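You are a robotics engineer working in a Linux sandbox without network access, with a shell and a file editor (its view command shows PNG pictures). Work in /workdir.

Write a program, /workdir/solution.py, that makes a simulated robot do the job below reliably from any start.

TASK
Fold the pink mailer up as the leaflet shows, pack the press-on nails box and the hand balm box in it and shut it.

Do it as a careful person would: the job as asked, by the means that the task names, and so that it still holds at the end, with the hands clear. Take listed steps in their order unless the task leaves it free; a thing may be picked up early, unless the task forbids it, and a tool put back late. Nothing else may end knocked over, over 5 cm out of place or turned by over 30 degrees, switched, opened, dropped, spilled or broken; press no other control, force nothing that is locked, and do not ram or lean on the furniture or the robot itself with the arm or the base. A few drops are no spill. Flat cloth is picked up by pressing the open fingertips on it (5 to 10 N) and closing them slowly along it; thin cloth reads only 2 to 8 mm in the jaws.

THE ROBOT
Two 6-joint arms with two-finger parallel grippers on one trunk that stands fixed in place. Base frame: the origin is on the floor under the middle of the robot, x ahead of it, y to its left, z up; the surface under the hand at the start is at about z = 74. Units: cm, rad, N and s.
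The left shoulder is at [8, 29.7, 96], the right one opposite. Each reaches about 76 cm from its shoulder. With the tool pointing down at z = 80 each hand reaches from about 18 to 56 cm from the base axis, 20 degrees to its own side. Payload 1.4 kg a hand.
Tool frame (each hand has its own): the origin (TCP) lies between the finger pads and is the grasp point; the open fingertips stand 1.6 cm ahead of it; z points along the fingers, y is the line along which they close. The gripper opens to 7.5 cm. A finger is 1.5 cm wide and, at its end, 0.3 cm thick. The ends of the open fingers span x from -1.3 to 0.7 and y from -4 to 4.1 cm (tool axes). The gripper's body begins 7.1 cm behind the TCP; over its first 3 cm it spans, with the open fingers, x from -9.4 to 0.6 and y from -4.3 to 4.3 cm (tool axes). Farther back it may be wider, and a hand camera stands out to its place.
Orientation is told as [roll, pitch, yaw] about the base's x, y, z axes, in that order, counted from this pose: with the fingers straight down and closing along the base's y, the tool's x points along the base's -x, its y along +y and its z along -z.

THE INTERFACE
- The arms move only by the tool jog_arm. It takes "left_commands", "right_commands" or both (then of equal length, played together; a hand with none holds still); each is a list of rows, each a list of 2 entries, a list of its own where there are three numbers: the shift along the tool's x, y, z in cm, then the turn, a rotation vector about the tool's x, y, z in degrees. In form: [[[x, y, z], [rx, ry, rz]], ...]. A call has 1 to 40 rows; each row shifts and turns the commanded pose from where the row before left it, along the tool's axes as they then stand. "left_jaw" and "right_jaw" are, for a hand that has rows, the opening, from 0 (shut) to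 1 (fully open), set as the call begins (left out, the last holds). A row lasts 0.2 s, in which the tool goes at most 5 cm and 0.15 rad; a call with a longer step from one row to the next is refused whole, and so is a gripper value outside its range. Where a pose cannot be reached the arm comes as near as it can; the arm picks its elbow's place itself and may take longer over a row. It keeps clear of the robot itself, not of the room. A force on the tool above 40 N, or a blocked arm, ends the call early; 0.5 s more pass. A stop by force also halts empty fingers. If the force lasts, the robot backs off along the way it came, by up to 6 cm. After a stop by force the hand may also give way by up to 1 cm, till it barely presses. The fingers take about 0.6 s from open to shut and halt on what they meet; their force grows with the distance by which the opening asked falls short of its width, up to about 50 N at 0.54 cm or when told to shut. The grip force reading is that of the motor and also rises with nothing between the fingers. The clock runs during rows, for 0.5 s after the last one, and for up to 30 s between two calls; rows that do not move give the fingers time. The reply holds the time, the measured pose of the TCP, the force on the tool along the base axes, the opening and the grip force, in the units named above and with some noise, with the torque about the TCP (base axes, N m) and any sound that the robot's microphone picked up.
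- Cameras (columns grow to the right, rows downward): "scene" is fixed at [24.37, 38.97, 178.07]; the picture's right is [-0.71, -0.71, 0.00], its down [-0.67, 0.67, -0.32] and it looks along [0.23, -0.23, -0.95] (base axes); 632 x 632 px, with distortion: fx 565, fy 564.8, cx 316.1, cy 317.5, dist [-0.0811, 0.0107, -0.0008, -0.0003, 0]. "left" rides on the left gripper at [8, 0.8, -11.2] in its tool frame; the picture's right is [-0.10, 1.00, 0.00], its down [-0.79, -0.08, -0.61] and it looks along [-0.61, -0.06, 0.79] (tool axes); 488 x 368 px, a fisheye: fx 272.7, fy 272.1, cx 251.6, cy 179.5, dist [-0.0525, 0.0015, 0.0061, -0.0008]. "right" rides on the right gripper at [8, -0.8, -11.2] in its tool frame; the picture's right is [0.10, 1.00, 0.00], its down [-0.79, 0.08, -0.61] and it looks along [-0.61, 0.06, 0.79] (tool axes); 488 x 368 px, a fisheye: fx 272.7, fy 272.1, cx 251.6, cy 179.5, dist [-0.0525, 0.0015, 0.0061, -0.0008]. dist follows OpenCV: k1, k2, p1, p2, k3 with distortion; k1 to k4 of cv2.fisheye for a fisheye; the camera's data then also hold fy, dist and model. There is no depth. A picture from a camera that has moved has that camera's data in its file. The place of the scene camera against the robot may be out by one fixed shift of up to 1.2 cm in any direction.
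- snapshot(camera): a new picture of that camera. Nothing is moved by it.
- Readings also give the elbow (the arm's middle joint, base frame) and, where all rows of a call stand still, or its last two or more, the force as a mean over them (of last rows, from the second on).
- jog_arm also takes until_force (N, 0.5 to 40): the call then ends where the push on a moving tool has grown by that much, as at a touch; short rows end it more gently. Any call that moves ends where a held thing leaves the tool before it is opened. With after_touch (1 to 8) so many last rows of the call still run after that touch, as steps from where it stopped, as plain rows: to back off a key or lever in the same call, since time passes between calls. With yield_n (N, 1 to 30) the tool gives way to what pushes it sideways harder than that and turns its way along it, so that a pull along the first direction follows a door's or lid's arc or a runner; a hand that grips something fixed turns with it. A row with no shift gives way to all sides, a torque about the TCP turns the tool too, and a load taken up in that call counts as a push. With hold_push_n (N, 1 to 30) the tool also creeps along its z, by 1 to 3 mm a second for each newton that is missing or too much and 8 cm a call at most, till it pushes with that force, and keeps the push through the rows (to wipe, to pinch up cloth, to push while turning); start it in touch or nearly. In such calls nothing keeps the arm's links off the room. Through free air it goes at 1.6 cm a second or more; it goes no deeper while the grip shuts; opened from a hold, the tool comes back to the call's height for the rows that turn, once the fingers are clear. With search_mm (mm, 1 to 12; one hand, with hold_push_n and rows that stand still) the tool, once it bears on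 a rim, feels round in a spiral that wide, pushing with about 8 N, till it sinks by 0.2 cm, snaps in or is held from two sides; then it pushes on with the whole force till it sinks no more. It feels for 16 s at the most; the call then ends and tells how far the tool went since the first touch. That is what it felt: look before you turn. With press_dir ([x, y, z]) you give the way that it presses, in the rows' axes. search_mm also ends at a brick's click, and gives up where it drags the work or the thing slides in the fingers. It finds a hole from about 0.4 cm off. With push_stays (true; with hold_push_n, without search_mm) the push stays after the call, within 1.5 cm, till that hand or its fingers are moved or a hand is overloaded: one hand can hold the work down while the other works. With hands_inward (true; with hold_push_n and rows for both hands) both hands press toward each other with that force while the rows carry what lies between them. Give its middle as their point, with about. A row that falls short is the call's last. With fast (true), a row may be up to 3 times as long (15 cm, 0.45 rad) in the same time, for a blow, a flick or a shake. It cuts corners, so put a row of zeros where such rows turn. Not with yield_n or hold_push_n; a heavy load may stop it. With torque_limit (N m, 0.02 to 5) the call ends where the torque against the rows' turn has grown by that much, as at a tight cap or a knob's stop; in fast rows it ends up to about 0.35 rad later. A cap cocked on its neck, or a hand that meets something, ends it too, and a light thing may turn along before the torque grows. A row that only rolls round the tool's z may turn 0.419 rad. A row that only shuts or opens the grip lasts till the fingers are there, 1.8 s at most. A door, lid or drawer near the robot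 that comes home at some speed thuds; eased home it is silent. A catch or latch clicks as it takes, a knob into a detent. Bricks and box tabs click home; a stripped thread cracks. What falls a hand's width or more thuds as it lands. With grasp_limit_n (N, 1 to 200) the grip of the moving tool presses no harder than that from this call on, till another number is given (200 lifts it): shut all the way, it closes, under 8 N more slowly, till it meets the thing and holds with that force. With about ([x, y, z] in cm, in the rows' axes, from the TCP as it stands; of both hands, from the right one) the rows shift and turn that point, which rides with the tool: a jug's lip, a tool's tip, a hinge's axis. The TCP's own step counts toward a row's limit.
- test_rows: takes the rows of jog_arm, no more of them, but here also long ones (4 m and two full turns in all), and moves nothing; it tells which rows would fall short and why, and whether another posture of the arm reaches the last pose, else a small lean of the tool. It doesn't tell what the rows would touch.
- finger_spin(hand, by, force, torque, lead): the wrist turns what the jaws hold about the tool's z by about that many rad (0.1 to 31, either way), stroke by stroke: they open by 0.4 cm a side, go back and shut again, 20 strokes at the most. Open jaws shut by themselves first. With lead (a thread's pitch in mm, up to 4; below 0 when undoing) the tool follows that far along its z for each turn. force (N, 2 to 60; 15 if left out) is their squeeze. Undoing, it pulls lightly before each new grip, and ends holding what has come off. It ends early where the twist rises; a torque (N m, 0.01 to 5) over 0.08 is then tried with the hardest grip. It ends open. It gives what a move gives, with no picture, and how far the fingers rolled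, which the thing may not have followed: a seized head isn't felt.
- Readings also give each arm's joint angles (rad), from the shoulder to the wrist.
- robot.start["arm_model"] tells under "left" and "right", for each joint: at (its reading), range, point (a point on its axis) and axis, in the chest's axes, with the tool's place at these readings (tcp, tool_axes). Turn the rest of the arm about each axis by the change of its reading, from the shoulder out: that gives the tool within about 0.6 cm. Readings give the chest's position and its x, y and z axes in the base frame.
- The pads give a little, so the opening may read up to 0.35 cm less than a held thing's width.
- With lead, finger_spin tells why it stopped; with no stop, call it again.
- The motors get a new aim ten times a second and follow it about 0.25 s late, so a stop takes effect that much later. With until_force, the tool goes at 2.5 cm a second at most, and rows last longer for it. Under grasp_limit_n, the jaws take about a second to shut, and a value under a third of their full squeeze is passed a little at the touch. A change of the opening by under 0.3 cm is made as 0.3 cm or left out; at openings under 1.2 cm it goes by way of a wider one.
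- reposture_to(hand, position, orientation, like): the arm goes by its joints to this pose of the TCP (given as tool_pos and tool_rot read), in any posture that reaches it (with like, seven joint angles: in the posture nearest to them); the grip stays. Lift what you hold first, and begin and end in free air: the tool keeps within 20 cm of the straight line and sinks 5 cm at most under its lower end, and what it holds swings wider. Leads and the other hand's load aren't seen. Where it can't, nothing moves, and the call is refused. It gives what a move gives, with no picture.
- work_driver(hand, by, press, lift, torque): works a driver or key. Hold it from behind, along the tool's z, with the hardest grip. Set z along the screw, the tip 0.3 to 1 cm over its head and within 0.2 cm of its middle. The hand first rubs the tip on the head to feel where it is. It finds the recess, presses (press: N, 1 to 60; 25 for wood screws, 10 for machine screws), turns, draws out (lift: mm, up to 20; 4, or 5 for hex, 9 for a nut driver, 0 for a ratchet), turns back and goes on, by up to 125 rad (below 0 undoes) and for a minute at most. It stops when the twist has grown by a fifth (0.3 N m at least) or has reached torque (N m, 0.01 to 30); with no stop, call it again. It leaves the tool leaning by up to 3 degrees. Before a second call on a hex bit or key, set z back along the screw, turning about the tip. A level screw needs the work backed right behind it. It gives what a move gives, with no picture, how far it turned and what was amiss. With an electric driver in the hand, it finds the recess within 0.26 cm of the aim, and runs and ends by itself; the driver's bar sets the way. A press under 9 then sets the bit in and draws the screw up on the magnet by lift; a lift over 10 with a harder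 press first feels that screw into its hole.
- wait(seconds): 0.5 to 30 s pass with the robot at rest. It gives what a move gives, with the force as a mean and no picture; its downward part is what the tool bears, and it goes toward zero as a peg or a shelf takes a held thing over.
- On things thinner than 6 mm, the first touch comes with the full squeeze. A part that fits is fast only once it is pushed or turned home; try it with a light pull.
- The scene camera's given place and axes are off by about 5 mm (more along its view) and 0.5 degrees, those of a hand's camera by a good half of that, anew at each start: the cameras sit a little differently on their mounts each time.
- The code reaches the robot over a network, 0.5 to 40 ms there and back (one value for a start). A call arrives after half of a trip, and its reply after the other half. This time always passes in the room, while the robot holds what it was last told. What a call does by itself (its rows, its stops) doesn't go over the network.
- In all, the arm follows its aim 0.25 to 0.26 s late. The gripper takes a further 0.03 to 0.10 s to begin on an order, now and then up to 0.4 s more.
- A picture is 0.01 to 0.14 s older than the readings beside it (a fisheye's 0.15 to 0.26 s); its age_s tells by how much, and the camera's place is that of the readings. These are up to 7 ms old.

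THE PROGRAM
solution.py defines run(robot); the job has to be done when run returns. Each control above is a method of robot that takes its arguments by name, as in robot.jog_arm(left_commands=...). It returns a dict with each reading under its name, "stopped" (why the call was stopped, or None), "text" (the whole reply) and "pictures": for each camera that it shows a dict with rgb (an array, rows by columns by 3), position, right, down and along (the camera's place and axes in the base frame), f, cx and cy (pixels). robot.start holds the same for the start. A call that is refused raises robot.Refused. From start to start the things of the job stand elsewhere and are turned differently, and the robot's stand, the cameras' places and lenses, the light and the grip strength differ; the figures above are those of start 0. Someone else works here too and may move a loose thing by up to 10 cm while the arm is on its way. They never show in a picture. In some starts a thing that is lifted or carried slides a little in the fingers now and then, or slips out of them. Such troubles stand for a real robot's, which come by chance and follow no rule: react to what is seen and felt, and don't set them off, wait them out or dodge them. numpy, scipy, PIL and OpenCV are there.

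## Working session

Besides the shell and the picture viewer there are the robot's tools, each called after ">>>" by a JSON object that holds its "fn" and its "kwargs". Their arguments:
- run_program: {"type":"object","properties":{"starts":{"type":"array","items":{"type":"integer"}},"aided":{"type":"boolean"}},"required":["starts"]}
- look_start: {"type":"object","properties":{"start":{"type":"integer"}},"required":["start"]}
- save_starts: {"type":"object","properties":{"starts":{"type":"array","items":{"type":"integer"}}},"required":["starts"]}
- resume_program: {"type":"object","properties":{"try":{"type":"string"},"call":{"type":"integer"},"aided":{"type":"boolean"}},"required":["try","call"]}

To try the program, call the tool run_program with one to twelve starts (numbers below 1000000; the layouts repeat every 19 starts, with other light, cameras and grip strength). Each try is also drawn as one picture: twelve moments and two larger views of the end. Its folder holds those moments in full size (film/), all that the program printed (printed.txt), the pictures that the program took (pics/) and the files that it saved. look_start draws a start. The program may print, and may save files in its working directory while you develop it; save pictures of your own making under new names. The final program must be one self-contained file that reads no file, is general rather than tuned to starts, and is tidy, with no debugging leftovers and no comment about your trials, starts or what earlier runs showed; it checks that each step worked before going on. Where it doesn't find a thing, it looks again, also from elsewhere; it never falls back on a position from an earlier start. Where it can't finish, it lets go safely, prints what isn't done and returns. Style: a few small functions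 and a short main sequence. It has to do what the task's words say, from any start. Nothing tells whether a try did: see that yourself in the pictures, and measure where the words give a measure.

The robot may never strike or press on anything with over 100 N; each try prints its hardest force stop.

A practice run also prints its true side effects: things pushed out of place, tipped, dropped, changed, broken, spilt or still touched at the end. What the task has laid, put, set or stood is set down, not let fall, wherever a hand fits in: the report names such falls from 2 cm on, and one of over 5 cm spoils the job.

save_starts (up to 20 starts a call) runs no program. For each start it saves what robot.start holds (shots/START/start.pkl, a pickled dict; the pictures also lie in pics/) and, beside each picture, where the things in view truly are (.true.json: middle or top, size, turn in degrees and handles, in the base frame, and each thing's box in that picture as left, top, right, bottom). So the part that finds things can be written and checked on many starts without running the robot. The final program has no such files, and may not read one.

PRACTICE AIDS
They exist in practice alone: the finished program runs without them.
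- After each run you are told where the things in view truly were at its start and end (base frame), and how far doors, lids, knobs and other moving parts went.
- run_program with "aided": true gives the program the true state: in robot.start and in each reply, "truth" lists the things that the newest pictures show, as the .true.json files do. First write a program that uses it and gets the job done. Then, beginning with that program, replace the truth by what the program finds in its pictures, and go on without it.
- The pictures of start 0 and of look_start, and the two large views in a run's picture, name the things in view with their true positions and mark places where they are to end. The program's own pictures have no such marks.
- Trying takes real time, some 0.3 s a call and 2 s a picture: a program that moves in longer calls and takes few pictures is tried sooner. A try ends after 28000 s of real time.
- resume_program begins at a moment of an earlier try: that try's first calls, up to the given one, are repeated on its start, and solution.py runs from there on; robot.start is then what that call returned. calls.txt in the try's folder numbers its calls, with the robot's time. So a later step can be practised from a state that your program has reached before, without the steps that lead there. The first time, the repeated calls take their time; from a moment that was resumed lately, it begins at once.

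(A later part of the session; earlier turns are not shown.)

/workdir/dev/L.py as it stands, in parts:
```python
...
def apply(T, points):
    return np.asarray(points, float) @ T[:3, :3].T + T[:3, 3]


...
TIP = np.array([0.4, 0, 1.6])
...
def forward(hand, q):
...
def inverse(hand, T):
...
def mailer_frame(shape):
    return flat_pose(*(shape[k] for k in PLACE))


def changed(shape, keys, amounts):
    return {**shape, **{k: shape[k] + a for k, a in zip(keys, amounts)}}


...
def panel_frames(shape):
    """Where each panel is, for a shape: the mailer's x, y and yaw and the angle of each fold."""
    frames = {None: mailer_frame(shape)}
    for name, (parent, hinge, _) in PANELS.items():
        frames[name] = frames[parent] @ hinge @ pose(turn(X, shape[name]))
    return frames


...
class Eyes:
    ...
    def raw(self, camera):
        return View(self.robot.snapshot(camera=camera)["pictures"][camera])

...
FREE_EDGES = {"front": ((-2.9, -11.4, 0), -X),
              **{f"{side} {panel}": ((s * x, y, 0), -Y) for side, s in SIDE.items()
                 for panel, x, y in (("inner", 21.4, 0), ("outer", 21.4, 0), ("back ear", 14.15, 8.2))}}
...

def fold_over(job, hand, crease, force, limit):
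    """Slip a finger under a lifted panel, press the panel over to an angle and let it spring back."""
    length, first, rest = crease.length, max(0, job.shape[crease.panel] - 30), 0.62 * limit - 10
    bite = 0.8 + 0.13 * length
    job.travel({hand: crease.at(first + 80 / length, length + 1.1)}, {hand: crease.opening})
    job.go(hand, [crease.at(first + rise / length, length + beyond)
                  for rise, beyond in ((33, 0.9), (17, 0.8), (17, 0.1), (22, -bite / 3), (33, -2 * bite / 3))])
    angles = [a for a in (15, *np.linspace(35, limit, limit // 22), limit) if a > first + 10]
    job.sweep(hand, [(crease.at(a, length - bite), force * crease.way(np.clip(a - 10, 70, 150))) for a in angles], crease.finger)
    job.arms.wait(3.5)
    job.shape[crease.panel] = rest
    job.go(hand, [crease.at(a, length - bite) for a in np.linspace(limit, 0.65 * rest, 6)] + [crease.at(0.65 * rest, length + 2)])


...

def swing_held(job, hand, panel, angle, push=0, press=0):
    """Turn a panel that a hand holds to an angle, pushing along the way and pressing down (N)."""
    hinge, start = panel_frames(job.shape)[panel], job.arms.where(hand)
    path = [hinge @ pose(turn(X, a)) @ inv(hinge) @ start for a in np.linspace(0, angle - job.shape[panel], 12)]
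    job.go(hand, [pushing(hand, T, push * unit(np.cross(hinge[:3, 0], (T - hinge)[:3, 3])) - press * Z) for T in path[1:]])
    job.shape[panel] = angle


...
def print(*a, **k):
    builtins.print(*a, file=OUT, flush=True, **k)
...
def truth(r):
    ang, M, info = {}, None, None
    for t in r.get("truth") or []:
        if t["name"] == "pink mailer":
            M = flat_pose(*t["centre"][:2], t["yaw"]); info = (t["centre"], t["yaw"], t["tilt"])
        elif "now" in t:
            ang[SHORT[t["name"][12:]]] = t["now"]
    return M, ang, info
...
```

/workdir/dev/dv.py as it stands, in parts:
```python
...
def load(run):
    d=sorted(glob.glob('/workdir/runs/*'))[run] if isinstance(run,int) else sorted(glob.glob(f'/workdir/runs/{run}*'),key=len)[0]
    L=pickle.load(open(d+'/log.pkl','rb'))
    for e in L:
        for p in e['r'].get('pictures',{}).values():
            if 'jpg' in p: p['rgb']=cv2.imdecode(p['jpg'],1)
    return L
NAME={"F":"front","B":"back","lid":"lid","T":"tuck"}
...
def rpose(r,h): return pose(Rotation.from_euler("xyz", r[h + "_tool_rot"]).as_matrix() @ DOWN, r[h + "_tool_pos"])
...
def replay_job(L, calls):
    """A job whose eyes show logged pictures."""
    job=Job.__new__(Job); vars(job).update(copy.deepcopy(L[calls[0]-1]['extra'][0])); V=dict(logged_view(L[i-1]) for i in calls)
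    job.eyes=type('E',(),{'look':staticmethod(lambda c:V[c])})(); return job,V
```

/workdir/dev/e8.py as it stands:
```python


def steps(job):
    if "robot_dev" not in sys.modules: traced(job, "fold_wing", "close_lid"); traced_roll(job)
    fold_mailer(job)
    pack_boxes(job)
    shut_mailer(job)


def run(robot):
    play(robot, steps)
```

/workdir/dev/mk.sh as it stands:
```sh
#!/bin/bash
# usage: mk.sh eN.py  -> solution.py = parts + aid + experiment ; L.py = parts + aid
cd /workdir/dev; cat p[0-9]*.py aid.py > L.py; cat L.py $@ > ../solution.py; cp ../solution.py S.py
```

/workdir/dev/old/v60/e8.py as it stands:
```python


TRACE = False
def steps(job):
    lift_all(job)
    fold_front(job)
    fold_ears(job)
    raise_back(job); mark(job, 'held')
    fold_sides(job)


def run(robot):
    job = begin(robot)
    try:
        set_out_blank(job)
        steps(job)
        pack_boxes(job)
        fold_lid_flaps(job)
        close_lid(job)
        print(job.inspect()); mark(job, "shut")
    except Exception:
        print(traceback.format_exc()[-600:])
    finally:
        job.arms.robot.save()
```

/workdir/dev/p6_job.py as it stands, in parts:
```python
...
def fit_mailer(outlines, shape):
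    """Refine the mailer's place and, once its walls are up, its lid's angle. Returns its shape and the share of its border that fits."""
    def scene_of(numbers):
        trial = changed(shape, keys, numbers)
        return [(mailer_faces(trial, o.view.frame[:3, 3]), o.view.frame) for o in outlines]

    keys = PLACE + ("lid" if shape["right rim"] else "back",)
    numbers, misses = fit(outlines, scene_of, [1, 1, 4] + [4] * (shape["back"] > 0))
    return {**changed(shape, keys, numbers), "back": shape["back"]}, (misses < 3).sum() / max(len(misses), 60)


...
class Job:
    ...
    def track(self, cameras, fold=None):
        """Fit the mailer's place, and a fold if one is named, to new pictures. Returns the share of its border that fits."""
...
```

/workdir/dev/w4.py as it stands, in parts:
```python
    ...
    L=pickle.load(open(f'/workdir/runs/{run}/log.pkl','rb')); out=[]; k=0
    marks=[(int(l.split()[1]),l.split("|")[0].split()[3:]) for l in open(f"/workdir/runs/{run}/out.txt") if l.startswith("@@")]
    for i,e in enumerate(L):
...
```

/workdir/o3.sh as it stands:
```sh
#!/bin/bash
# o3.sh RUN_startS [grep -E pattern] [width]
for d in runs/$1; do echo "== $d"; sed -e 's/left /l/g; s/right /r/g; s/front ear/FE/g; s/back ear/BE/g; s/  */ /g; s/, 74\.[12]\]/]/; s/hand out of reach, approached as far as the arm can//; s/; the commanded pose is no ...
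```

```bash
cd /workdir
./o3.sh '069_start9' . 230 | cut -c1-230 | tail -19; ./o3.sh '069_start6' 'raise_back|hold_side|carry|!!' 230; ./o3.sh '069_start11' 'raise_back|hold_side|carry|!!' 230;  ./o3.sh '069_start5' 'raise_back|hold_side|carry' 200 | head -5; cat dev/calls.py
```

```text
@@ 73 t=107.5 ok nip_edge rBE | est 37.0 14.9 -92.5 RB=14 | true ([36.7, 15.6], -94.0, 0) Ri=13
@@ 81 t=119.7 ok nip_edge linner | est 36.9 16.4 -92.4 Li=14 | true ([36.7, 16.1], -93.0, 0) Ri=13
@@ 95 t=135.5 FAIL nip_edge lBE | est 36.9 16.4 -92.0 | true ([36.7, 16.1], -93.0, 0) Ri=13 Li=12 RB=14 LB=6
@@ 102 t=147.5 ok nip_edge lBE | est 37.0 16.0 -92.0 | true ([36.7, 16.1], -93.0, 0) Ri=13 Li=12 LB=6
@@ 116 t=165.2 FAIL nip_edge front | est 36.6 16.1 -92.3 LB=14 | true ([36.5, 15.9], -93.0, 0) Ri=13 Li=12 RB=14 LB=22
!! call 122 stopped in row 3 (lhand): the force on the tool passed its limit at 40 N []
@@ 123 t=175.5 ok nip_edge front | est 36.5 15.6 -92.5 F=14 LB=14 | true ([36.5, 15.9], -93.0, 0) Ri=13 Li=12 RB=14 LB=22
@@ 154 t=208.1 FAIL fold_front | est 36.6 16.1 -92.5 LF=-35 RF=-35 LB=14 F=15 | true ([36.6, 15.9], -93.0, 0) Ri=13 Li=12 RB=15 LB=22
@@ 194 t=257.7 FAIL nip_edge front | est 36.6 16.2 -93.4 LF=-35 RF=-35 LB=14 F=-18 | true ([36.6, 16.0], -94.0, 0) Ri=13 Li=12 RB=15 LB=22
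@@ 207 t=273.6 FAIL nip_edge front | est 36.3 16.1 -93.3 LF=-35 RF=-35 LB=14 F=-18 | true ([36.3, 15.9], -94.0, 0) Ri=13 Li=12 RB=15 LB=22
@@ 220 t=288.9 FAIL nip_edge front | est 36.1 16.1 -93.3 LF=-35 RF=-35 LB=14 F=-18 | true ([36.0, 15.9], -94.0, 0) Ri=13 Li=12 RB=15 LB=22
@@ 233 t=304.3 FAIL nip_edge front | est 35.8 16.0 -93.1 LF=-35 RF=-35 LB=14 F=-18 | true ([35.7, 15.8], -94.0, 0) Ri=13 Li=12 RB=15 LB=22
@@ 246 t=319.7 FAIL nip_edge front | est 35.6 16.0 -92.9 LF=-35 RF=-35 LB=14 F=-18 | true ([35.5, 15.8], -94.0, 0) F=1 Ri=13 Li=12 RB=15 LB=22
@@ 259 t=334.9 FAIL nip_edge front | est 35.3 15.9 -92.8 LF=-35 RF=-35 LB=14 F=-18 | true ([35.2, 15.7], -94.0, 0) F=1 Ri=13 Li=12 RB=15 LB=22
@@ 272 t=350.2 FAIL nip_edge front | est 35.1 15.8 -92.7 LF=-35 RF=-35 LB=14 F=-18 | true ([35.0, 15.7], -94.0, 0) Ri=13 Li=12 RB=15 LB=22
@@ 285 t=365.3 FAIL nip_edge front | est 34.8 15.8 -92.6 LF=-35 RF=-35 LB=14 F=-18 | true ([34.7, 15.6], -93.0, 0) Ri=13 Li=12 RB=15 LB=22
@@ 298 t=380.9 FAIL nip_edge front | est 34.5 15.7 -92.5 LF=-35 RF=-35 F=-18 LB=14 | true ([34.5, 15.6], -93.0, 0) Ri=13 Li=12 RB=15 LB=22
@@ 311 t=397.0 FAIL nip_edge front | est 34.0 15.6 -92.3 LF=-35 RF=-35 LB=14 F=-18 | true ([34.0, 15.5], -93.0, 0) Ri=13 Li=12 RB=15 LB=22
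TROUBLE the front panel would not lift
== runs/069_start6
@@ 242 t=316.1 FAIL raise_back | est 35.1 10.5 -88.3 LB=99 | true ([35.4, 11.0], -88.0, 0) F=91 Rt=1 Ri=11 Li=15 RF=100 LF=100 RB=100 LB=91
!! call 256 stopped in row 11 (lhand): the force on the tool passed its limit at 46 N []
@@ 256 t=338.4 ok raise_back | est 35.0 10.3 -86.1 LB=99 B=88 | true ([35.0, 11.0], -85.0, 0) F=91 B=73 Rt=1 Ri=11 Li=15 LF=100 RB=100 LB=88
@@ 266 t=349.2 ok hold_side r| est 34.3 10.3 -90.3 LB=99 B=90 | true ([34.3, 10.5, 75.0], -89.0, 8) F=91 B=83 Lo=1 Rt=1 Ri=11 Li=15 LF=100 LB=90
@@ 277 t=358.8 ok carry r | est 38.1 9.9 -88.5 RB=102 B=90 | true ([38.4, 10.5, 74.7], -88.0, 5) F=91 B=83 Ro=1 Lo=1 Rt=1 Ri=11 Li=15 RF=91 LF=100 RB=91
== runs/069_start11
!! call 34 stopped in row 12 (lhand): the held thing lthe tool []
@@ 245 t=309.3 FAIL raise_back | est 36.5 13.9 -80.6 LB=102 | true ([35.7, 13.6], -81.0, 0) F=89 Rt=2 Ri=11 Li=20 RF=100 LF=100 RB=100 LB=91
@@ 259 t=332.0 ok raise_back | est 36.2 13.9 -77.9 LB=102 B=88 | true ([35.2, 13.8], -77.0, 0) F=89 B=78 Rt=2 Ri=11 Li=20 LF=100 RB=100 LB=89
@@ 269 t=342.2 ok hold_side r| est 35.9 13.8 -77.0 LB=102 B=87 | true ([35.0, 13.7], -77.0, 0) F=89 B=87 Rt=2 Ri=11 Li=20 LF=100 RB=100 LB=88
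!! call 271 None [('l', "row 2 (row 2: the arm would meet the robot's body; short by 0.4 cm and 0.017 rad)")]
!! call 273 None [('l', "row 1 (row 1: the arm would meet the robot's body; short by 0.9 cm and 0.052 rad)")]
@@ 282 t=352.2 ok carry r | est 38.1 14.0 -87.3 RF=99 RB=102 B=87 | true ([37.4, 13.8], -87.0, 0) F=89 B=87 Ro=1 Rt=2 Ri=11 Li=20 RF=89 RB=88
== runs/069_start5
@@ 248 t=316.1 FAIL raise_back | est 39.0 8.7 -90.2 LB=111 | true ([39.8, 7.7], -92.0, 0) F=90 Rt=1 Ri=10 Li=12 RF=100 LF=97 RB=101 LB=90 Rw=1
@@ 262 t=338.5 ok raise_back | est 39.3 8.6 -92.8 LB=111 B=88 | true ([40.3, 7.7], -94.0, 0) F=90 B=91 Rt=1 Ri=10 Li=12 LF=97 RB=101 LB=91 lid=-5
@@ 272 t=348.6 ok hold_side r| est 39.7 8.5 -93.7 LB=111 B=87 | true ([40.8, 7.6], -95.0, 0) F=90 B=92 Rt=1 Ri=10 Li=12 LF=97 RB=101 LB=92 lid=-5
@@ 283 t=357.7 ok carry r | est 39.9 8.5 -95.6 B=87 | true ([40.4, 6.8], -97.0, 0) F=90 B=46 Rt=1 Ri=10 Li=12 RF=99 LF=97 RB=101 lid=-3 Rw=1
"""calls.py RUN a b hand : tip place in mailer axes per call"""
from dv import *
L=load(sys.argv[1]); h=sys.argv[4]
for i in range(int(sys.argv[2])-1,min(len(L),int(sys.argv[3]))):
    e=L[i]; r=e['r']
    if h+'_tool_pos' not in r:
        _,A,I=truth(r); print(i+1,'snap',list(r.get('pictures',[''])) [0],I,{k:round(v) for k,v in A.items() if k in sys.argv[5:]}); continue
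    T=pose(Rotation.from_euler("xyz",r[h+"_tool_rot"]).as_matrix()@DOWN,r[h+"_tool_pos"]); T=forward(h,inverse(h,T)+e['arms']['offset'][h]); M=inv(mailer_frame(e['extra'][0]['shape']))
    print(i+1,e['tag'].split('>')[-1],'tip',apply(M@T,TIP).round(1),'goal',apply(M@e['arms']['goal'][h],TIP).round(1),'w',r[h+'_gripper_width'],'F',r[h+'_ft_force'])
```

```bash
cd /workdir/dev; python3 calls.py 069_start6 247 258 left B LB | cut -c1-150; echo; python3 calls.py 069_start5 265 283 right B RB RF| cut -c1-150; echo; python3 calls.py 069_start9 104 123 left F | cut -c1-150
```

```text
247 wrapped tip [-8.8  6.4  9.9] goal [-8.9  6.4  9.9] w 4.0 F [-6.6, 1.3, -0.4]
248 wrapped tip [-8.7  6.5  3.3] goal [-8.9  6.4  3.4] w 4.0 F [-0.1, 0.6, 2.2]
249 wrapped tip [-8.7  6.4  3.2] goal [-8.9  6.4  3.4] w 0.22 F [-2.3, 1.2, 1.8]
250 wrapped tip [-8.8  3.9  2.7] goal [-9.4  1.6  0.9] w 0.22 F [2.6, 2.4, 8.2]
251 travel tip [-8.8  3.9  2.7] goal [-9.4  1.6  0.9] w 0.22 F [2.5, 1.1, 7.6]
252 travel tip [-8.8  3.9  2.7] goal [-9.4  1.6  0.9] w 0.22 F [1.5, 2.3, 7.8]
253 travel tip [-8.8  3.9  2.7] goal [-9.4  1.6  0.9] w 0.22 F [1.4, 1.7, 7.7]
254 snap scene ([35.0, 11.0, 74.1], -85.0, 0) {'LB': 88, 'B': 73}
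255 snap right ([35.0, 11.0, 74.1], -85.0, 0) {'LB': 88, 'B': 73}
256 wrapped tip [-8.3  3.7  3.9] goal [-8.3  3.7  3.9] w 0.22 F [-2.7, 2.3, 0.5]
257 hold_side tip [-8.3  3.7  3.9] goal [-8.3  3.7  3.9] w 0.22 F [-2.6, 2.0, 1.5]
258 hold_side tip [-8.3  3.7  3.9] goal [-8.3  3.7  3.9] w 0.22 F [-1.8, 1.3, 0.6]

265 snap scene ([40.8, 7.6, 74.1], -95.0, 0) {'B': 92, 'RB': 101}
266 snap right ([40.8, 7.6, 74.1], -95.0, 0) {'B': 92, 'RB': 101}
267 hold_side tip [8.3 0.1 8.5] goal [8.6 0.1 8.4] w 4.49 F [-3.6, -4.7, 0.3]
268 hold_side tip [8.4 0.  7.3] goal [8.6 0.1 7.4] w 4.49 F [1.8, 1.8, 0.9]
269 hold_side tip [ 8.6 -0.2  0.8] goal [8.6 0.1 0.9] w 4.49 F [0.1, 0.4, 2.2]
270 hold_side tip [ 8.8 -0.2  0.7] goal [8.6 0.1 0.9] w 0.21 F [-0.8, -1.3, 2.9]
271 hold_side tip [ 8.8 -0.2  0.7] goal [8.6 0.1 0.9] w 0.21 F [-0.2, -0.8, 2.6]
272 hold_side tip [ 8.8 -0.1  0.7] goal [8.6 0.1 0.9] w 0.21 F [-1.0, 0.8, 1.1]
273 watch tip [ 8.7 -0.1  0.7] goal [8.6 0.1 0.9] w 0.2 F [-1.1, -0.8, 1.9]
274 watch tip [ 8.7 -0.1  0.7] goal [8.6 0.1 0.9] w 0.2 F [0.0, -0.6, 1.7]
275 watch tip [ 8.7 -0.1  0.8] goal [8.6 0.1 0.9] w 0.2 F [0.4, -1.3, 2.2]
276 snap scene ([41.3, 7.5, 74.2], -97.0, 0) {'RF': 92, 'RB': 101, 'B': 46}
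277 snap left ([41.3, 7.5, 74.2], -97.0, 0) {'RF': 92, 'RB': 101, 'B': 46}
278 wrapped tip [ 9.9 -1.3  0.7] goal [10.4 -1.4  0.4] w 0.2 F [-0.6, 0.7, 5.3]
279 wrapped tip [10.  -1.5  0.7] goal [13.3 -3.6 -1.7] w 0.2 F [-0.8, -0.5, 7.7]
280 watch tip [ 9.2 -0.7  0.7] goal [12.2 -3.1 -1.7] w 0.2 F [-0.9, -0.4, 9.5]
281 watch tip [ 9.2 -0.6  0.7] goal [12.2 -3.1 -1.7] w 0.21 F [-1.0, -1.1, 8.3]
282 snap scene ([40.4, 6.8, 74.1], -97.0, 0) {'RF': 99, 'RB': 101, 'B': 46}
283 snap left ([40.4, 6.8, 74.1], -97.0, 0) {'RF': 99, 'RB': 101, 'B': 46}

104 travel tip [-2.9 -7.8  8.5] goal [-2.9 -8.1  8.4] w 7.51 F [0.3, -0.8, -0.2]
105 travel tip [-3.  -8.2  2.5] goal [-2.9 -8.1  2.6] w 7.51 F [0.7, -0.1, 1.5]
106 wait tip [-3.1 -8.3  2.4] goal [-2.9 -8.1  2.6] w 7.51 F [0.6, 0.5, 2.4]
107 snap left ([36.7, 15.9, 74.2], -93.0, 0) {'F': 0}
108 wrapped tip [-3.  -8.4  0.3] goal [ -3.7 -10.6  -1.4] w 7.45 F [-1.6, 0.7, 23.2]
109 wrapped tip [-3.  -5.9  1.1] goal [-2.2 -4.3 -3. ] w 2.55 F [2.4, -0.3, 14.7]
110 wrapped tip [-2.9 -7.9  5.2] goal [-2.9 -7.9  5.1] w 7.51 F [3.9, -1.3, -0.5]
111 inspect tip [-2.9 -7.6  8.6] goal [-2.9 -7.9  8.5] w 7.51 F [-0.6, 0.8, -2.5]
112 inspect tip [-17.2  -5.4  11.2] goal [-17.   -5.5  11. ] w 7.51 F [2.9, 0.9, 1.1]
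113 inspect tip [-17.2  -5.4  11.2] goal [-17.   -5.5  11. ] w 7.51 F [3.1, 0.9, -0.2]
114 snap scene ([36.5, 15.9, 74.2], -93.0, 0) {'F': 0}
115 snap left ([36.5, 15.9, 74.2], -93.0, 0) {'F': 0}
116 snap right ([36.5, 15.9, 74.2], -93.0, 0) {'F': 0}
117 travel tip [-3.  -8.   8.3] goal [-2.9 -8.1  8.4] w 7.51 F [-4.1, 2.4, -0.6]
118 travel tip [-2.9 -8.3  2.5] goal [-2.9 -8.1  2.6] w 7.51 F [1.3, 0.8, 2.2]
119 wait tip [-2.9 -8.3  2.5] goal [-2.9 -8.1  2.6] w 7.51 F [0.7, 1.5, 2.0]
120 snap left ([36.5, 15.9, 74.2], -93.0, 0) {'F': 0}
121 wrapped tip [-2.9 -8.4  0.2] goal [ -3.7 -10.6  -1.3] w 7.48 F [-3.3, 0.4, 21.9]
122 wrapped tip [-3.  -8.   0.4] goal [-2.2 -4.2 -2.9] w 6.58 F [0.7, -0.6, 0.9]
123 wrapped tip [-2.8 -8.   5. ] goal [-2.9 -7.9  5.1] w 7.48 F [3.7, -1.8, -1.0]
```

```bash
cd /workdir/dev; cat > n1.py <<'EOF'
"""nip statistics: gap at landing (est frame), angle before, opening after, result"""
from dv import *
R={}
for d in sorted(sum((glob.glob('/workdir/runs/'+g) for g in sys.argv[1:]),[])):
    L=pickle.load(open(d+'/log.pkl','rb')); last=0
    for l in open(d+'/out.txt'):
        if not l.startswith('@@'): continue
        w=l.split("|")[0].split(); n=int(w[1])
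        if w[4]=='nip_edge':
            panel=' '.join(w[5:]); i=next(i for i in range(n-1,last-1,-1) if L[i]['name']=='wait')
            h=list(L[i+1]['r']['pictures'])[0]; A={NAME[k]:v for k,v in truth(L[i+1]['r'])[1].items()}
            e=L[i+2]; sh=e['extra'][0]['shape']; F=panel_frames({**sh,panel:0})[panel]
            length=apply(inv(F)@mailer_frame(sh),FREE_EDGES[panel][0])[1]
            def tip(e):
                T=inv(F)@forward(h,inverse(h,rpose(e['r'],h))+e['arms']['offset'][h]); g=e['r'][h+'_gripper_width']
                return sorted((apply(T,TIP+k*g/2*Y) for k in (-1,1)),key=lambda p:-p[1])
            o,inn=tip(e); j=i+3
            while L[j]['r'].get('stopped') and 'held' in L[j]['r']['stopped']: j+=1
            R.setdefault(panel,{}).setdefault(d[-10:].replace('start',''),[]).append(f"{h[0]}{A.get(panel,-1):.0f}° g{o[1]-length:.2f} dz{inn[2]-o[2]:.2f} w{L[j]['r'][h+'_gripper_width']:.1f}"+("+" if w[3]=='ok' else "-"))
        last=n
for p,runs in R.items():
    print(p)
    if p=='front':
        for k,v in runs.items(): print('  ',k,' | '.join(v[:6]))
    else:
        print('  ',' '.join(sorted(v[0].split()[1][1:]+v[0][-1] for v in runs.values())))
EOF
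python3 n1.py '066*' '069*'
cat > b1.py <<'EOF'
"""raise_back stats"""
from dv import *
for d in sorted(sum((glob.glob('/workdir/runs/'+g) for g in sys.argv[1:]),[])):
    L=pickle.load(open(d+'/log.pkl','rb')); out=[]
    for i,e in enumerate(L[:-1]):
        if 'raise_back' in e['tag'] or 'hold_side' in e['tag'] or 'carry' in e['tag'] and len(out)<12:
            if e['name']=='snapshot' and L[i+1]['name']!='snapshot':
                A={};I=None
                for x in L[i-2:i+1]:
                    if x['name']=='snapshot': _,a,ii=truth(x['r']); A.update(a); I=ii or I
                out.append(f"B{A.get('B',-1):.0f}/{L[i+1]['extra'][0]['shape']['back']:.0f}"+(f"t{I[2]}" if I and I[2] else "")+(f"lid{A['lid']:.0f}" if abs(A.get('lid',0))>1 else ""))
            elif e['tag'].endswith('swing_held>wrapped') or e['tag'].endswith('swing_held'):
                T=inv(mailer_frame(e['extra'][0]['shape']))@forward('left',inverse('left',rpose(e['r'],'left'))+e['arms']['offset']['left'])
                out.append(f"[{np.degrees(np.arctan2(T[1,2],-T[2,2])):.0f}° z{apply(T,TIP)[2]:.1f} F{e['r']['left_ft_force'][2]:.0f}]")
        if 'fold_over' in e['tag'] and out: break
    print(d[-10:].replace('start',''),*out)
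EOF
python3 b1.py '066*' '069*'
```

```text
right inner
   0.29+ 0.29+ 0.33- 0.41+ 0.43+ 0.44- 0.45+ 0.45- 0.57+ 0.58+ 0.60+ 0.61+ 0.62+ 0.64+ 0.64+ 0.68+
right back ear
   0.25+ 0.28+ 0.34+ 0.34+ 0.36- 0.38+ 0.38- 0.39- 0.41+ 0.41+ 0.42+ 0.46+ 0.46+ 0.50+ 0.51- 0.58+
left inner
   0.27- 0.35+ 0.38+ 0.39+ 0.44+ 0.46+ 0.49- 0.49- 0.51+ 0.52+ 0.57+ 0.57+ 0.60+ 0.63- 0.64+ 0.76-
left back ear
   0.35+ 0.35- 0.36- 0.37+ 0.37+ 0.41+ 0.43+ 0.43- 0.44+ 0.45+ 0.46+ 0.47+ 0.52+ 0.57+ 0.68+ 0.89+
front
   66_11 l0° g0.22 dz0.21 w4.7- | l10° g0.30 dz0.21 w5.3+
   66_13 l0° g0.60 dz0.10 w2.5- | l5° g0.74 dz0.09 w5.8+
   66_15 l0° g0.63 dz0.14 w4.6- | l10° g0.78 dz0.11 w5.3+
   66_16 l0° g0.60 dz0.12 w3.0- | l0° g0.78 dz0.14 w4.3- | l4° g0.58 dz0.14 w4.3- | l16° g0.67 dz0.16 w5.2+
   66_18 l0° g0.77 dz0.10 w3.3- | l0° g0.73 dz0.09 w3.5- | l0° g0.65 dz0.11 w4.5- | l3° g0.78 dz0.09 w4.2- | l4° g0.67 dz0.15 w5.4+
   066_5 l0° g0.62 dz0.18 w3.4- | l0° g0.55 dz0.18 w3.4- | l4° g0.50 dz0.20 w0.0- | l15° g0.62 dz0.17 w5.2+
   066_6 l0° g0.70 dz0.19 w3.9- | l0° g0.56 dz0.22 w4.4- | l5° g0.72 dz0.19 w5.4+
   066_8 l0° g0.55 dz0.15 w4.5- | l6° g0.56 dz0.13 w5.4+
   69_11 l0° g0.66 dz0.19 w4.7- | l13° g0.74 dz0.19 w5.3+
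   69_13 l0° g0.70 dz0.12 w4.8- | l15° g0.71 dz0.11 w5.5+
   69_18 l0° g0.61 dz0.13 w4.2- | l0° g0.56 dz0.14 w4.3- | l2° g0.64 dz0.13 w4.2- | l2° g0.61 dz0.13 w4.3- | l2° g0.62 dz0.13 w4.2- | l7° g0.64 dz0.11 w5.4+
   069_2 l0° g0.42 dz0.19 w4.8- | l3° g0.81 dz0.13 w4.6- | l15° g0.76 dz0.10 w5.2+
   069_4 l0° g0.66 dz0.20 w4.1- | l0° g0.67 dz0.16 w4.3- | l5° g0.57 dz0.21 w4.5- | l10° g0.74 dz0.17 w5.3+
   069_5 l0° g0.55 dz0.20 w4.2- | l2° g0.58 dz0.18 w0.0- | l14° g0.12 dz0.24 w0.0- | l10° g0.11 dz0.26 w6.1+
   069_6 l0° g0.66 dz0.19 w4.2- | l4° g0.73 dz0.17 w5.4+
   069_9 l0° g0.76 dz0.09 w2.5- | l0° g0.74 dz0.12 w6.6+ | l0° g0.72 dz0.07 w2.2- | l0° g0.84 dz0.05 w1.2- | l0° g0.92 dz0.07 w2.6- | l0° g0.89 dz0.06 w2.2-
66_11 [57° z3.8 F8] [24° z3.3 F2] B-1/27 [53° z2.8 F4] B91/88lid-1 [52° z2.8 F3] B89/87lid-1 B89/87t1lid-1 B90/87
66_13 [56° z3.1 F3] [22° z2.5 F0] B-1/30 [49° z2.3 F8] B85/88 [50° z2.2 F10] B86/87 B86/87 B86/87
66_15 [57° z3.8 F8] [23° z3.4 F-1] B-1/27 [52° z2.9 F13] B90/88 [50° z3.1 F2] B88/87 B88/87 B88/87
66_16 [57° z3.8 F10] [23° z3.4 F0] B-1/30 [49° z2.6 F10] B84/88lid-2 [53° z2.4 F9] B88/87lid-2 B88/87lid-2 B88/87lid-2
66_18 [57° z3.5 F12] [23° z3.3 F1] B-1/27 [54° z3.4 F7] B73/88 [65° z3.1 F11] B84/84 B84/84 B84/84
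066_5 [56° z3.6 F13] [22° z3.2 F1] B-1/27 [52° z3.2 F14] B90/88 [51° z3.4 F2] B89/87 B88/87 B88/87
066_6 [56° z3.1 F6] [22° z2.6 F1] B-1/27 [51° z2.4 F7] B89/88 [52° z2.4 F8] B90/90 B90/90 B90/90
066_8 [57° z3.7 F12] [23° z3.5 F-2] B-1/27 [52° z2.9 F8] B90/88 [50° z3.0 F1] B88/87 B88/87 B88/87
69_11 [56° z3.2 F8] [22° z3.1 F-2] B-1/30 [49° z2.7 F7] B78/88 [59° z2.4 F6] B87/87 B87/87 B87/87
69_13 [56° z3.4 F4] [23° z3.0 F0] B-1/30 [48° z2.5 F11] B83/88 [53° z2.4 F12] B88/87 B88/87 B88/87
69_18 [57° z3.5 F12] [23° z3.2 F-0] B-1/27 [54° z3.4 F3] B72/72 [18° z3.4 F0] B-1/33 [46° z2.7 F16] B88/88lid-1 [47° z2.7 F10] B88/87lid-1 B88/87lid-1
069_2 [57° z3.6 F8] [23° z3.5 F-2] B-1/30 [50° z2.9 F5] B77/88 [61° z2.6 F8] B87/87 B87/87 B87/87
069_4 [57° z3.3 F12] [24° z3.1 F0] B-1/30 [49° z2.2 F11] B88/88 [51° z2.2 F8] B90/87 B90/87 B90/87
069_5 [60° z4.0 F12] [28° z3.3 F4] B-1/27 [55° z3.3 F14] B91/88lid-5 [58° z3.3 F13] B92/87lid-5 B46/87lid-3 B46/87lid-3
069_6 [57° z3.1 F3] [23° z2.8 F-1] B-1/30 [50° z2.7 F8] B73/88 [68° z3.9 F0] B83/90t8 B83/90t7 B83/90t5
069_9
```

```bash
cd /workdir/dev; python3 - <<'EOF'
def sub(f,a,b):
    s=open(f).read(); assert s.count(a)==1,(f,a,s.count(a)); open(f,'w').write(s.replace(a,b))
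sub('p6_job.py','''return {**changed(shape, keys, numbers), "back": shape["back"]}, (misses''','''return changed(shape, keys, numbers), (misses''')
sub('p6_job.py','''Refine the mailer's place and, once its walls are up, its lid's angle. Returns''','''Refine the mailer's place and the fold that tilts its lid. Returns''')
sub('n1.py','''+("+" if w[3]=='ok' else "-"))''','''+("+" if w[3]=='ok' else f" in{inn[1]:.1f}>{tip(L[j])[1][1]:.1f}-"))''')
sub('n1.py','''print('  ',' '.join(sorted(v[0].split()[1][1:]+v[0][-1] for v in runs.values())))''','''print('  ',' '.join(sorted(v[0].split()[2][2:]+v[0][-1] for v in runs.values())), [x for v in runs.values() for x in v if x[-1]=='-'])''')
sub('n1.py',"if p=='front':","if p=='frontx':")
EOF
./mk.sh e8.py; python3 n1.py '066*' '069*' | sed "s/', '/|/g; s/ g0\.[0-9]*//g" | cut -c1-1100
cat > vis6.py <<'EOF'
from dv import *
for d in sorted(sum((glob.glob('/workdir/runs/'+g) for g in sys.argv[1:]),[])):
    L=load(d.split('/')[-1]); out=[]
    for i,e in enumerate(L[:-1]):
        if ('raise_back>watch' in e['tag'] or 'hold_side>watch' in e['tag'] or 'carry>watch' in e['tag']) and e['name']=='snapshot' and L[i+1]['name']!='snapshot' and len(out)<3:
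            job,V=replay_job(L,[i,i+1]); A={**truth(L[i-1]['r'])[1],**truth(e['r'])[1]}
            job.track(list(V),"back"); out.append(f"{A['B']+A.get('lid',0):.0f}/{job.shape['back']:.0f}")
    print(d[-7:],*out,end=' | ')
EOF
python3 vis6.py '066*' '069*'
```

```text
right inner
   0.15+ 0.15+ 0.15+ 0.15+ 0.16+ 0.16+ 0.16+ 0.17+ 0.17+ 0.19+ 0.19+ 0.19+ 0.20+ 0.20- 0.20- 0.21- ['l0° dz0.20 w4.0 in-1.4>-0.8-|l0° dz0.20 w3.4 in-1.6>-0.7-|l-0° dz0.21 w4.4 in-1.5>-1.2-|l-0° dz0.19 w4.2 in-1.5>-0.5-']
right back ear
   0.17- 0.20+ 0.20+ 0.20- 0.21+ 0.22+ 0.23+ 0.23+ 0.23+ 0.23+ 0.23- 0.24+ 0.25+ 0.27+ 0.27+ 0.27- ['l0° dz0.20 w4.5 in-1.8>-0.9-|l0° dz0.23 w4.5 in-1.9>-1.5-|l0° dz0.27 w0.0 in-2.0>-0.1-|l0° dz0.17 w3.6 in-1.9>-1.4-|l0° dz0.19 w4.2 in-1.8>-0.9-']
left inner
   0.06- 0.14+ 0.15+ 0.15- 0.15- 0.15- 0.16+ 0.16+ 0.16+ 0.17+ 0.17+ 0.17+ 0.17+ 0.18+ 0.19+ 0.19- ['l0° dz0.15 w0.9 in-1.4>-0.1-|l0° dz0.15 w4.3 in-1.3>-1.2-|l0° dz0.06 w4.8 in-1.1>-0.6-|l0° dz0.19 w5.0 in-1.6>-0.8-|l0° dz0.15 w4.3 in-1.4>-1.4-']
left back ear
   0.08+ 0.15- 0.16+ 0.16- 0.17+ 0.17+ 0.17+ 0.18+ 0.18+ 0.19+ 0.19+ 0.19+ 0.19- 0.20+ 0.21+ 0.21+ ['l0° dz0.19 w3.9 in-1.9>-1.8-|l0° dz0.16 w4.2 in-2.0>-0.7-|l0° dz0.15 w4.1 in-2.0>-1.5-']
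front
   0.09- 0.10- 0.10- 0.12- 0.12- 0.13- 0.14- 0.15- 0.18- 0.19- 0.19- 0.19- 0.19- 0.20- 0.20- 0.21- ['l0° dz0.21 w4.7 in-1.5>-1.3-|l0° dz0.10 w2.5 in-1.1>-0.9-|l0° dz0.14 w4.6 in-1.1>-0.9-|l0° dz0.12 w3.0 in-1.1>-0.7-|l0° dz0.14 w4.3 in-1.0>-0.9-|l4° dz0.14 w4.3 in-1.1>-0.3-|l0° dz0.10 w3.3 in-1.0>-0.8-|l0° dz0.09 w3.5 in-1.0>-0.9-|l0° dz0.11 w4.5 in-1.1>-1.0-|l3° dz0.09 w4.2 in-0.9>-0.8-|l0° dz0.18 w3.4 in-1.1>-1.0-|l0° dz0.18 w3.4 in-1.2>-1.0-|l4° dz0.20 w0.0 in-1.2>0.2-|l0° dz0.19 w3.9 in-1.0>-1.0-|l0° dz0.22 w4.4 in-1.2>-1.1-|l0° dz0.15 w4.5 in-1.2>-1.1-|l0° dz0.19 w4.7 in-1.1>-0.9-|l0° dz0.12 w4.8 in-1.0>-1.0-|l0° dz0.13 w4.2 in-1.1>-1.0-|l0° dz0.14 w4.3 in-1.2>-1.1-|l2° dz0.13 w4.2 in-1.1>-1.1-|l2° dz0.13 w4.3 in-1.1>-1.1-|l2° dz0.13 w4.2 in-1.1>-0.9-|l0° dz0.19 w4.8 in-1.3>-1.3-|l3° dz0.13 w4.6 in-0.9>-0.2-|l0° dz0.20 w4.1 in-1.1>-1.0-|l0° dz0.16 w4.3 in-1.0>-1.0-|l5° dz0.21 w4.5 in-1.2>-0.9-|l0° dz0.20 w4.2 in-1.1>-1.1-|l2° dz0.18 w0.0 in-1.1>0.4-|l14° dz0.24 w0.0 in-1.6>-0.6-|l0° dz0.19 w4.2 in-1.0>-1.1-|l0° dz0.09 w2.5 in-0.9>-0.7-|l0° dz0.07 w2.2 in-0.9>-0.7-|l0° dz0.05 w1.
start11 90/90 88/88 88/89 | start13 85/86 86/85 86/85 | start15 90/89 88/86 88/86 | start16 83/83 87/87 87/87 | start18 73/74 84/84 84/84 | _start5 90/89 88/87 88/87 | _start6 89/88 90/87 90/88 | _start8 90/90 88/87 88/87 | start11 78/79 87/88 87/87 | start13 83/85 88/87 88/87 | start18 72/72 87/87 87/87 | _start2 77/77 87/86 87/86 | _start4 87/87 89/88 89/88 | _start5 86/86 43/43 43/43 | _start6 73/73 83/88 83/86 | _start9 | 
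```

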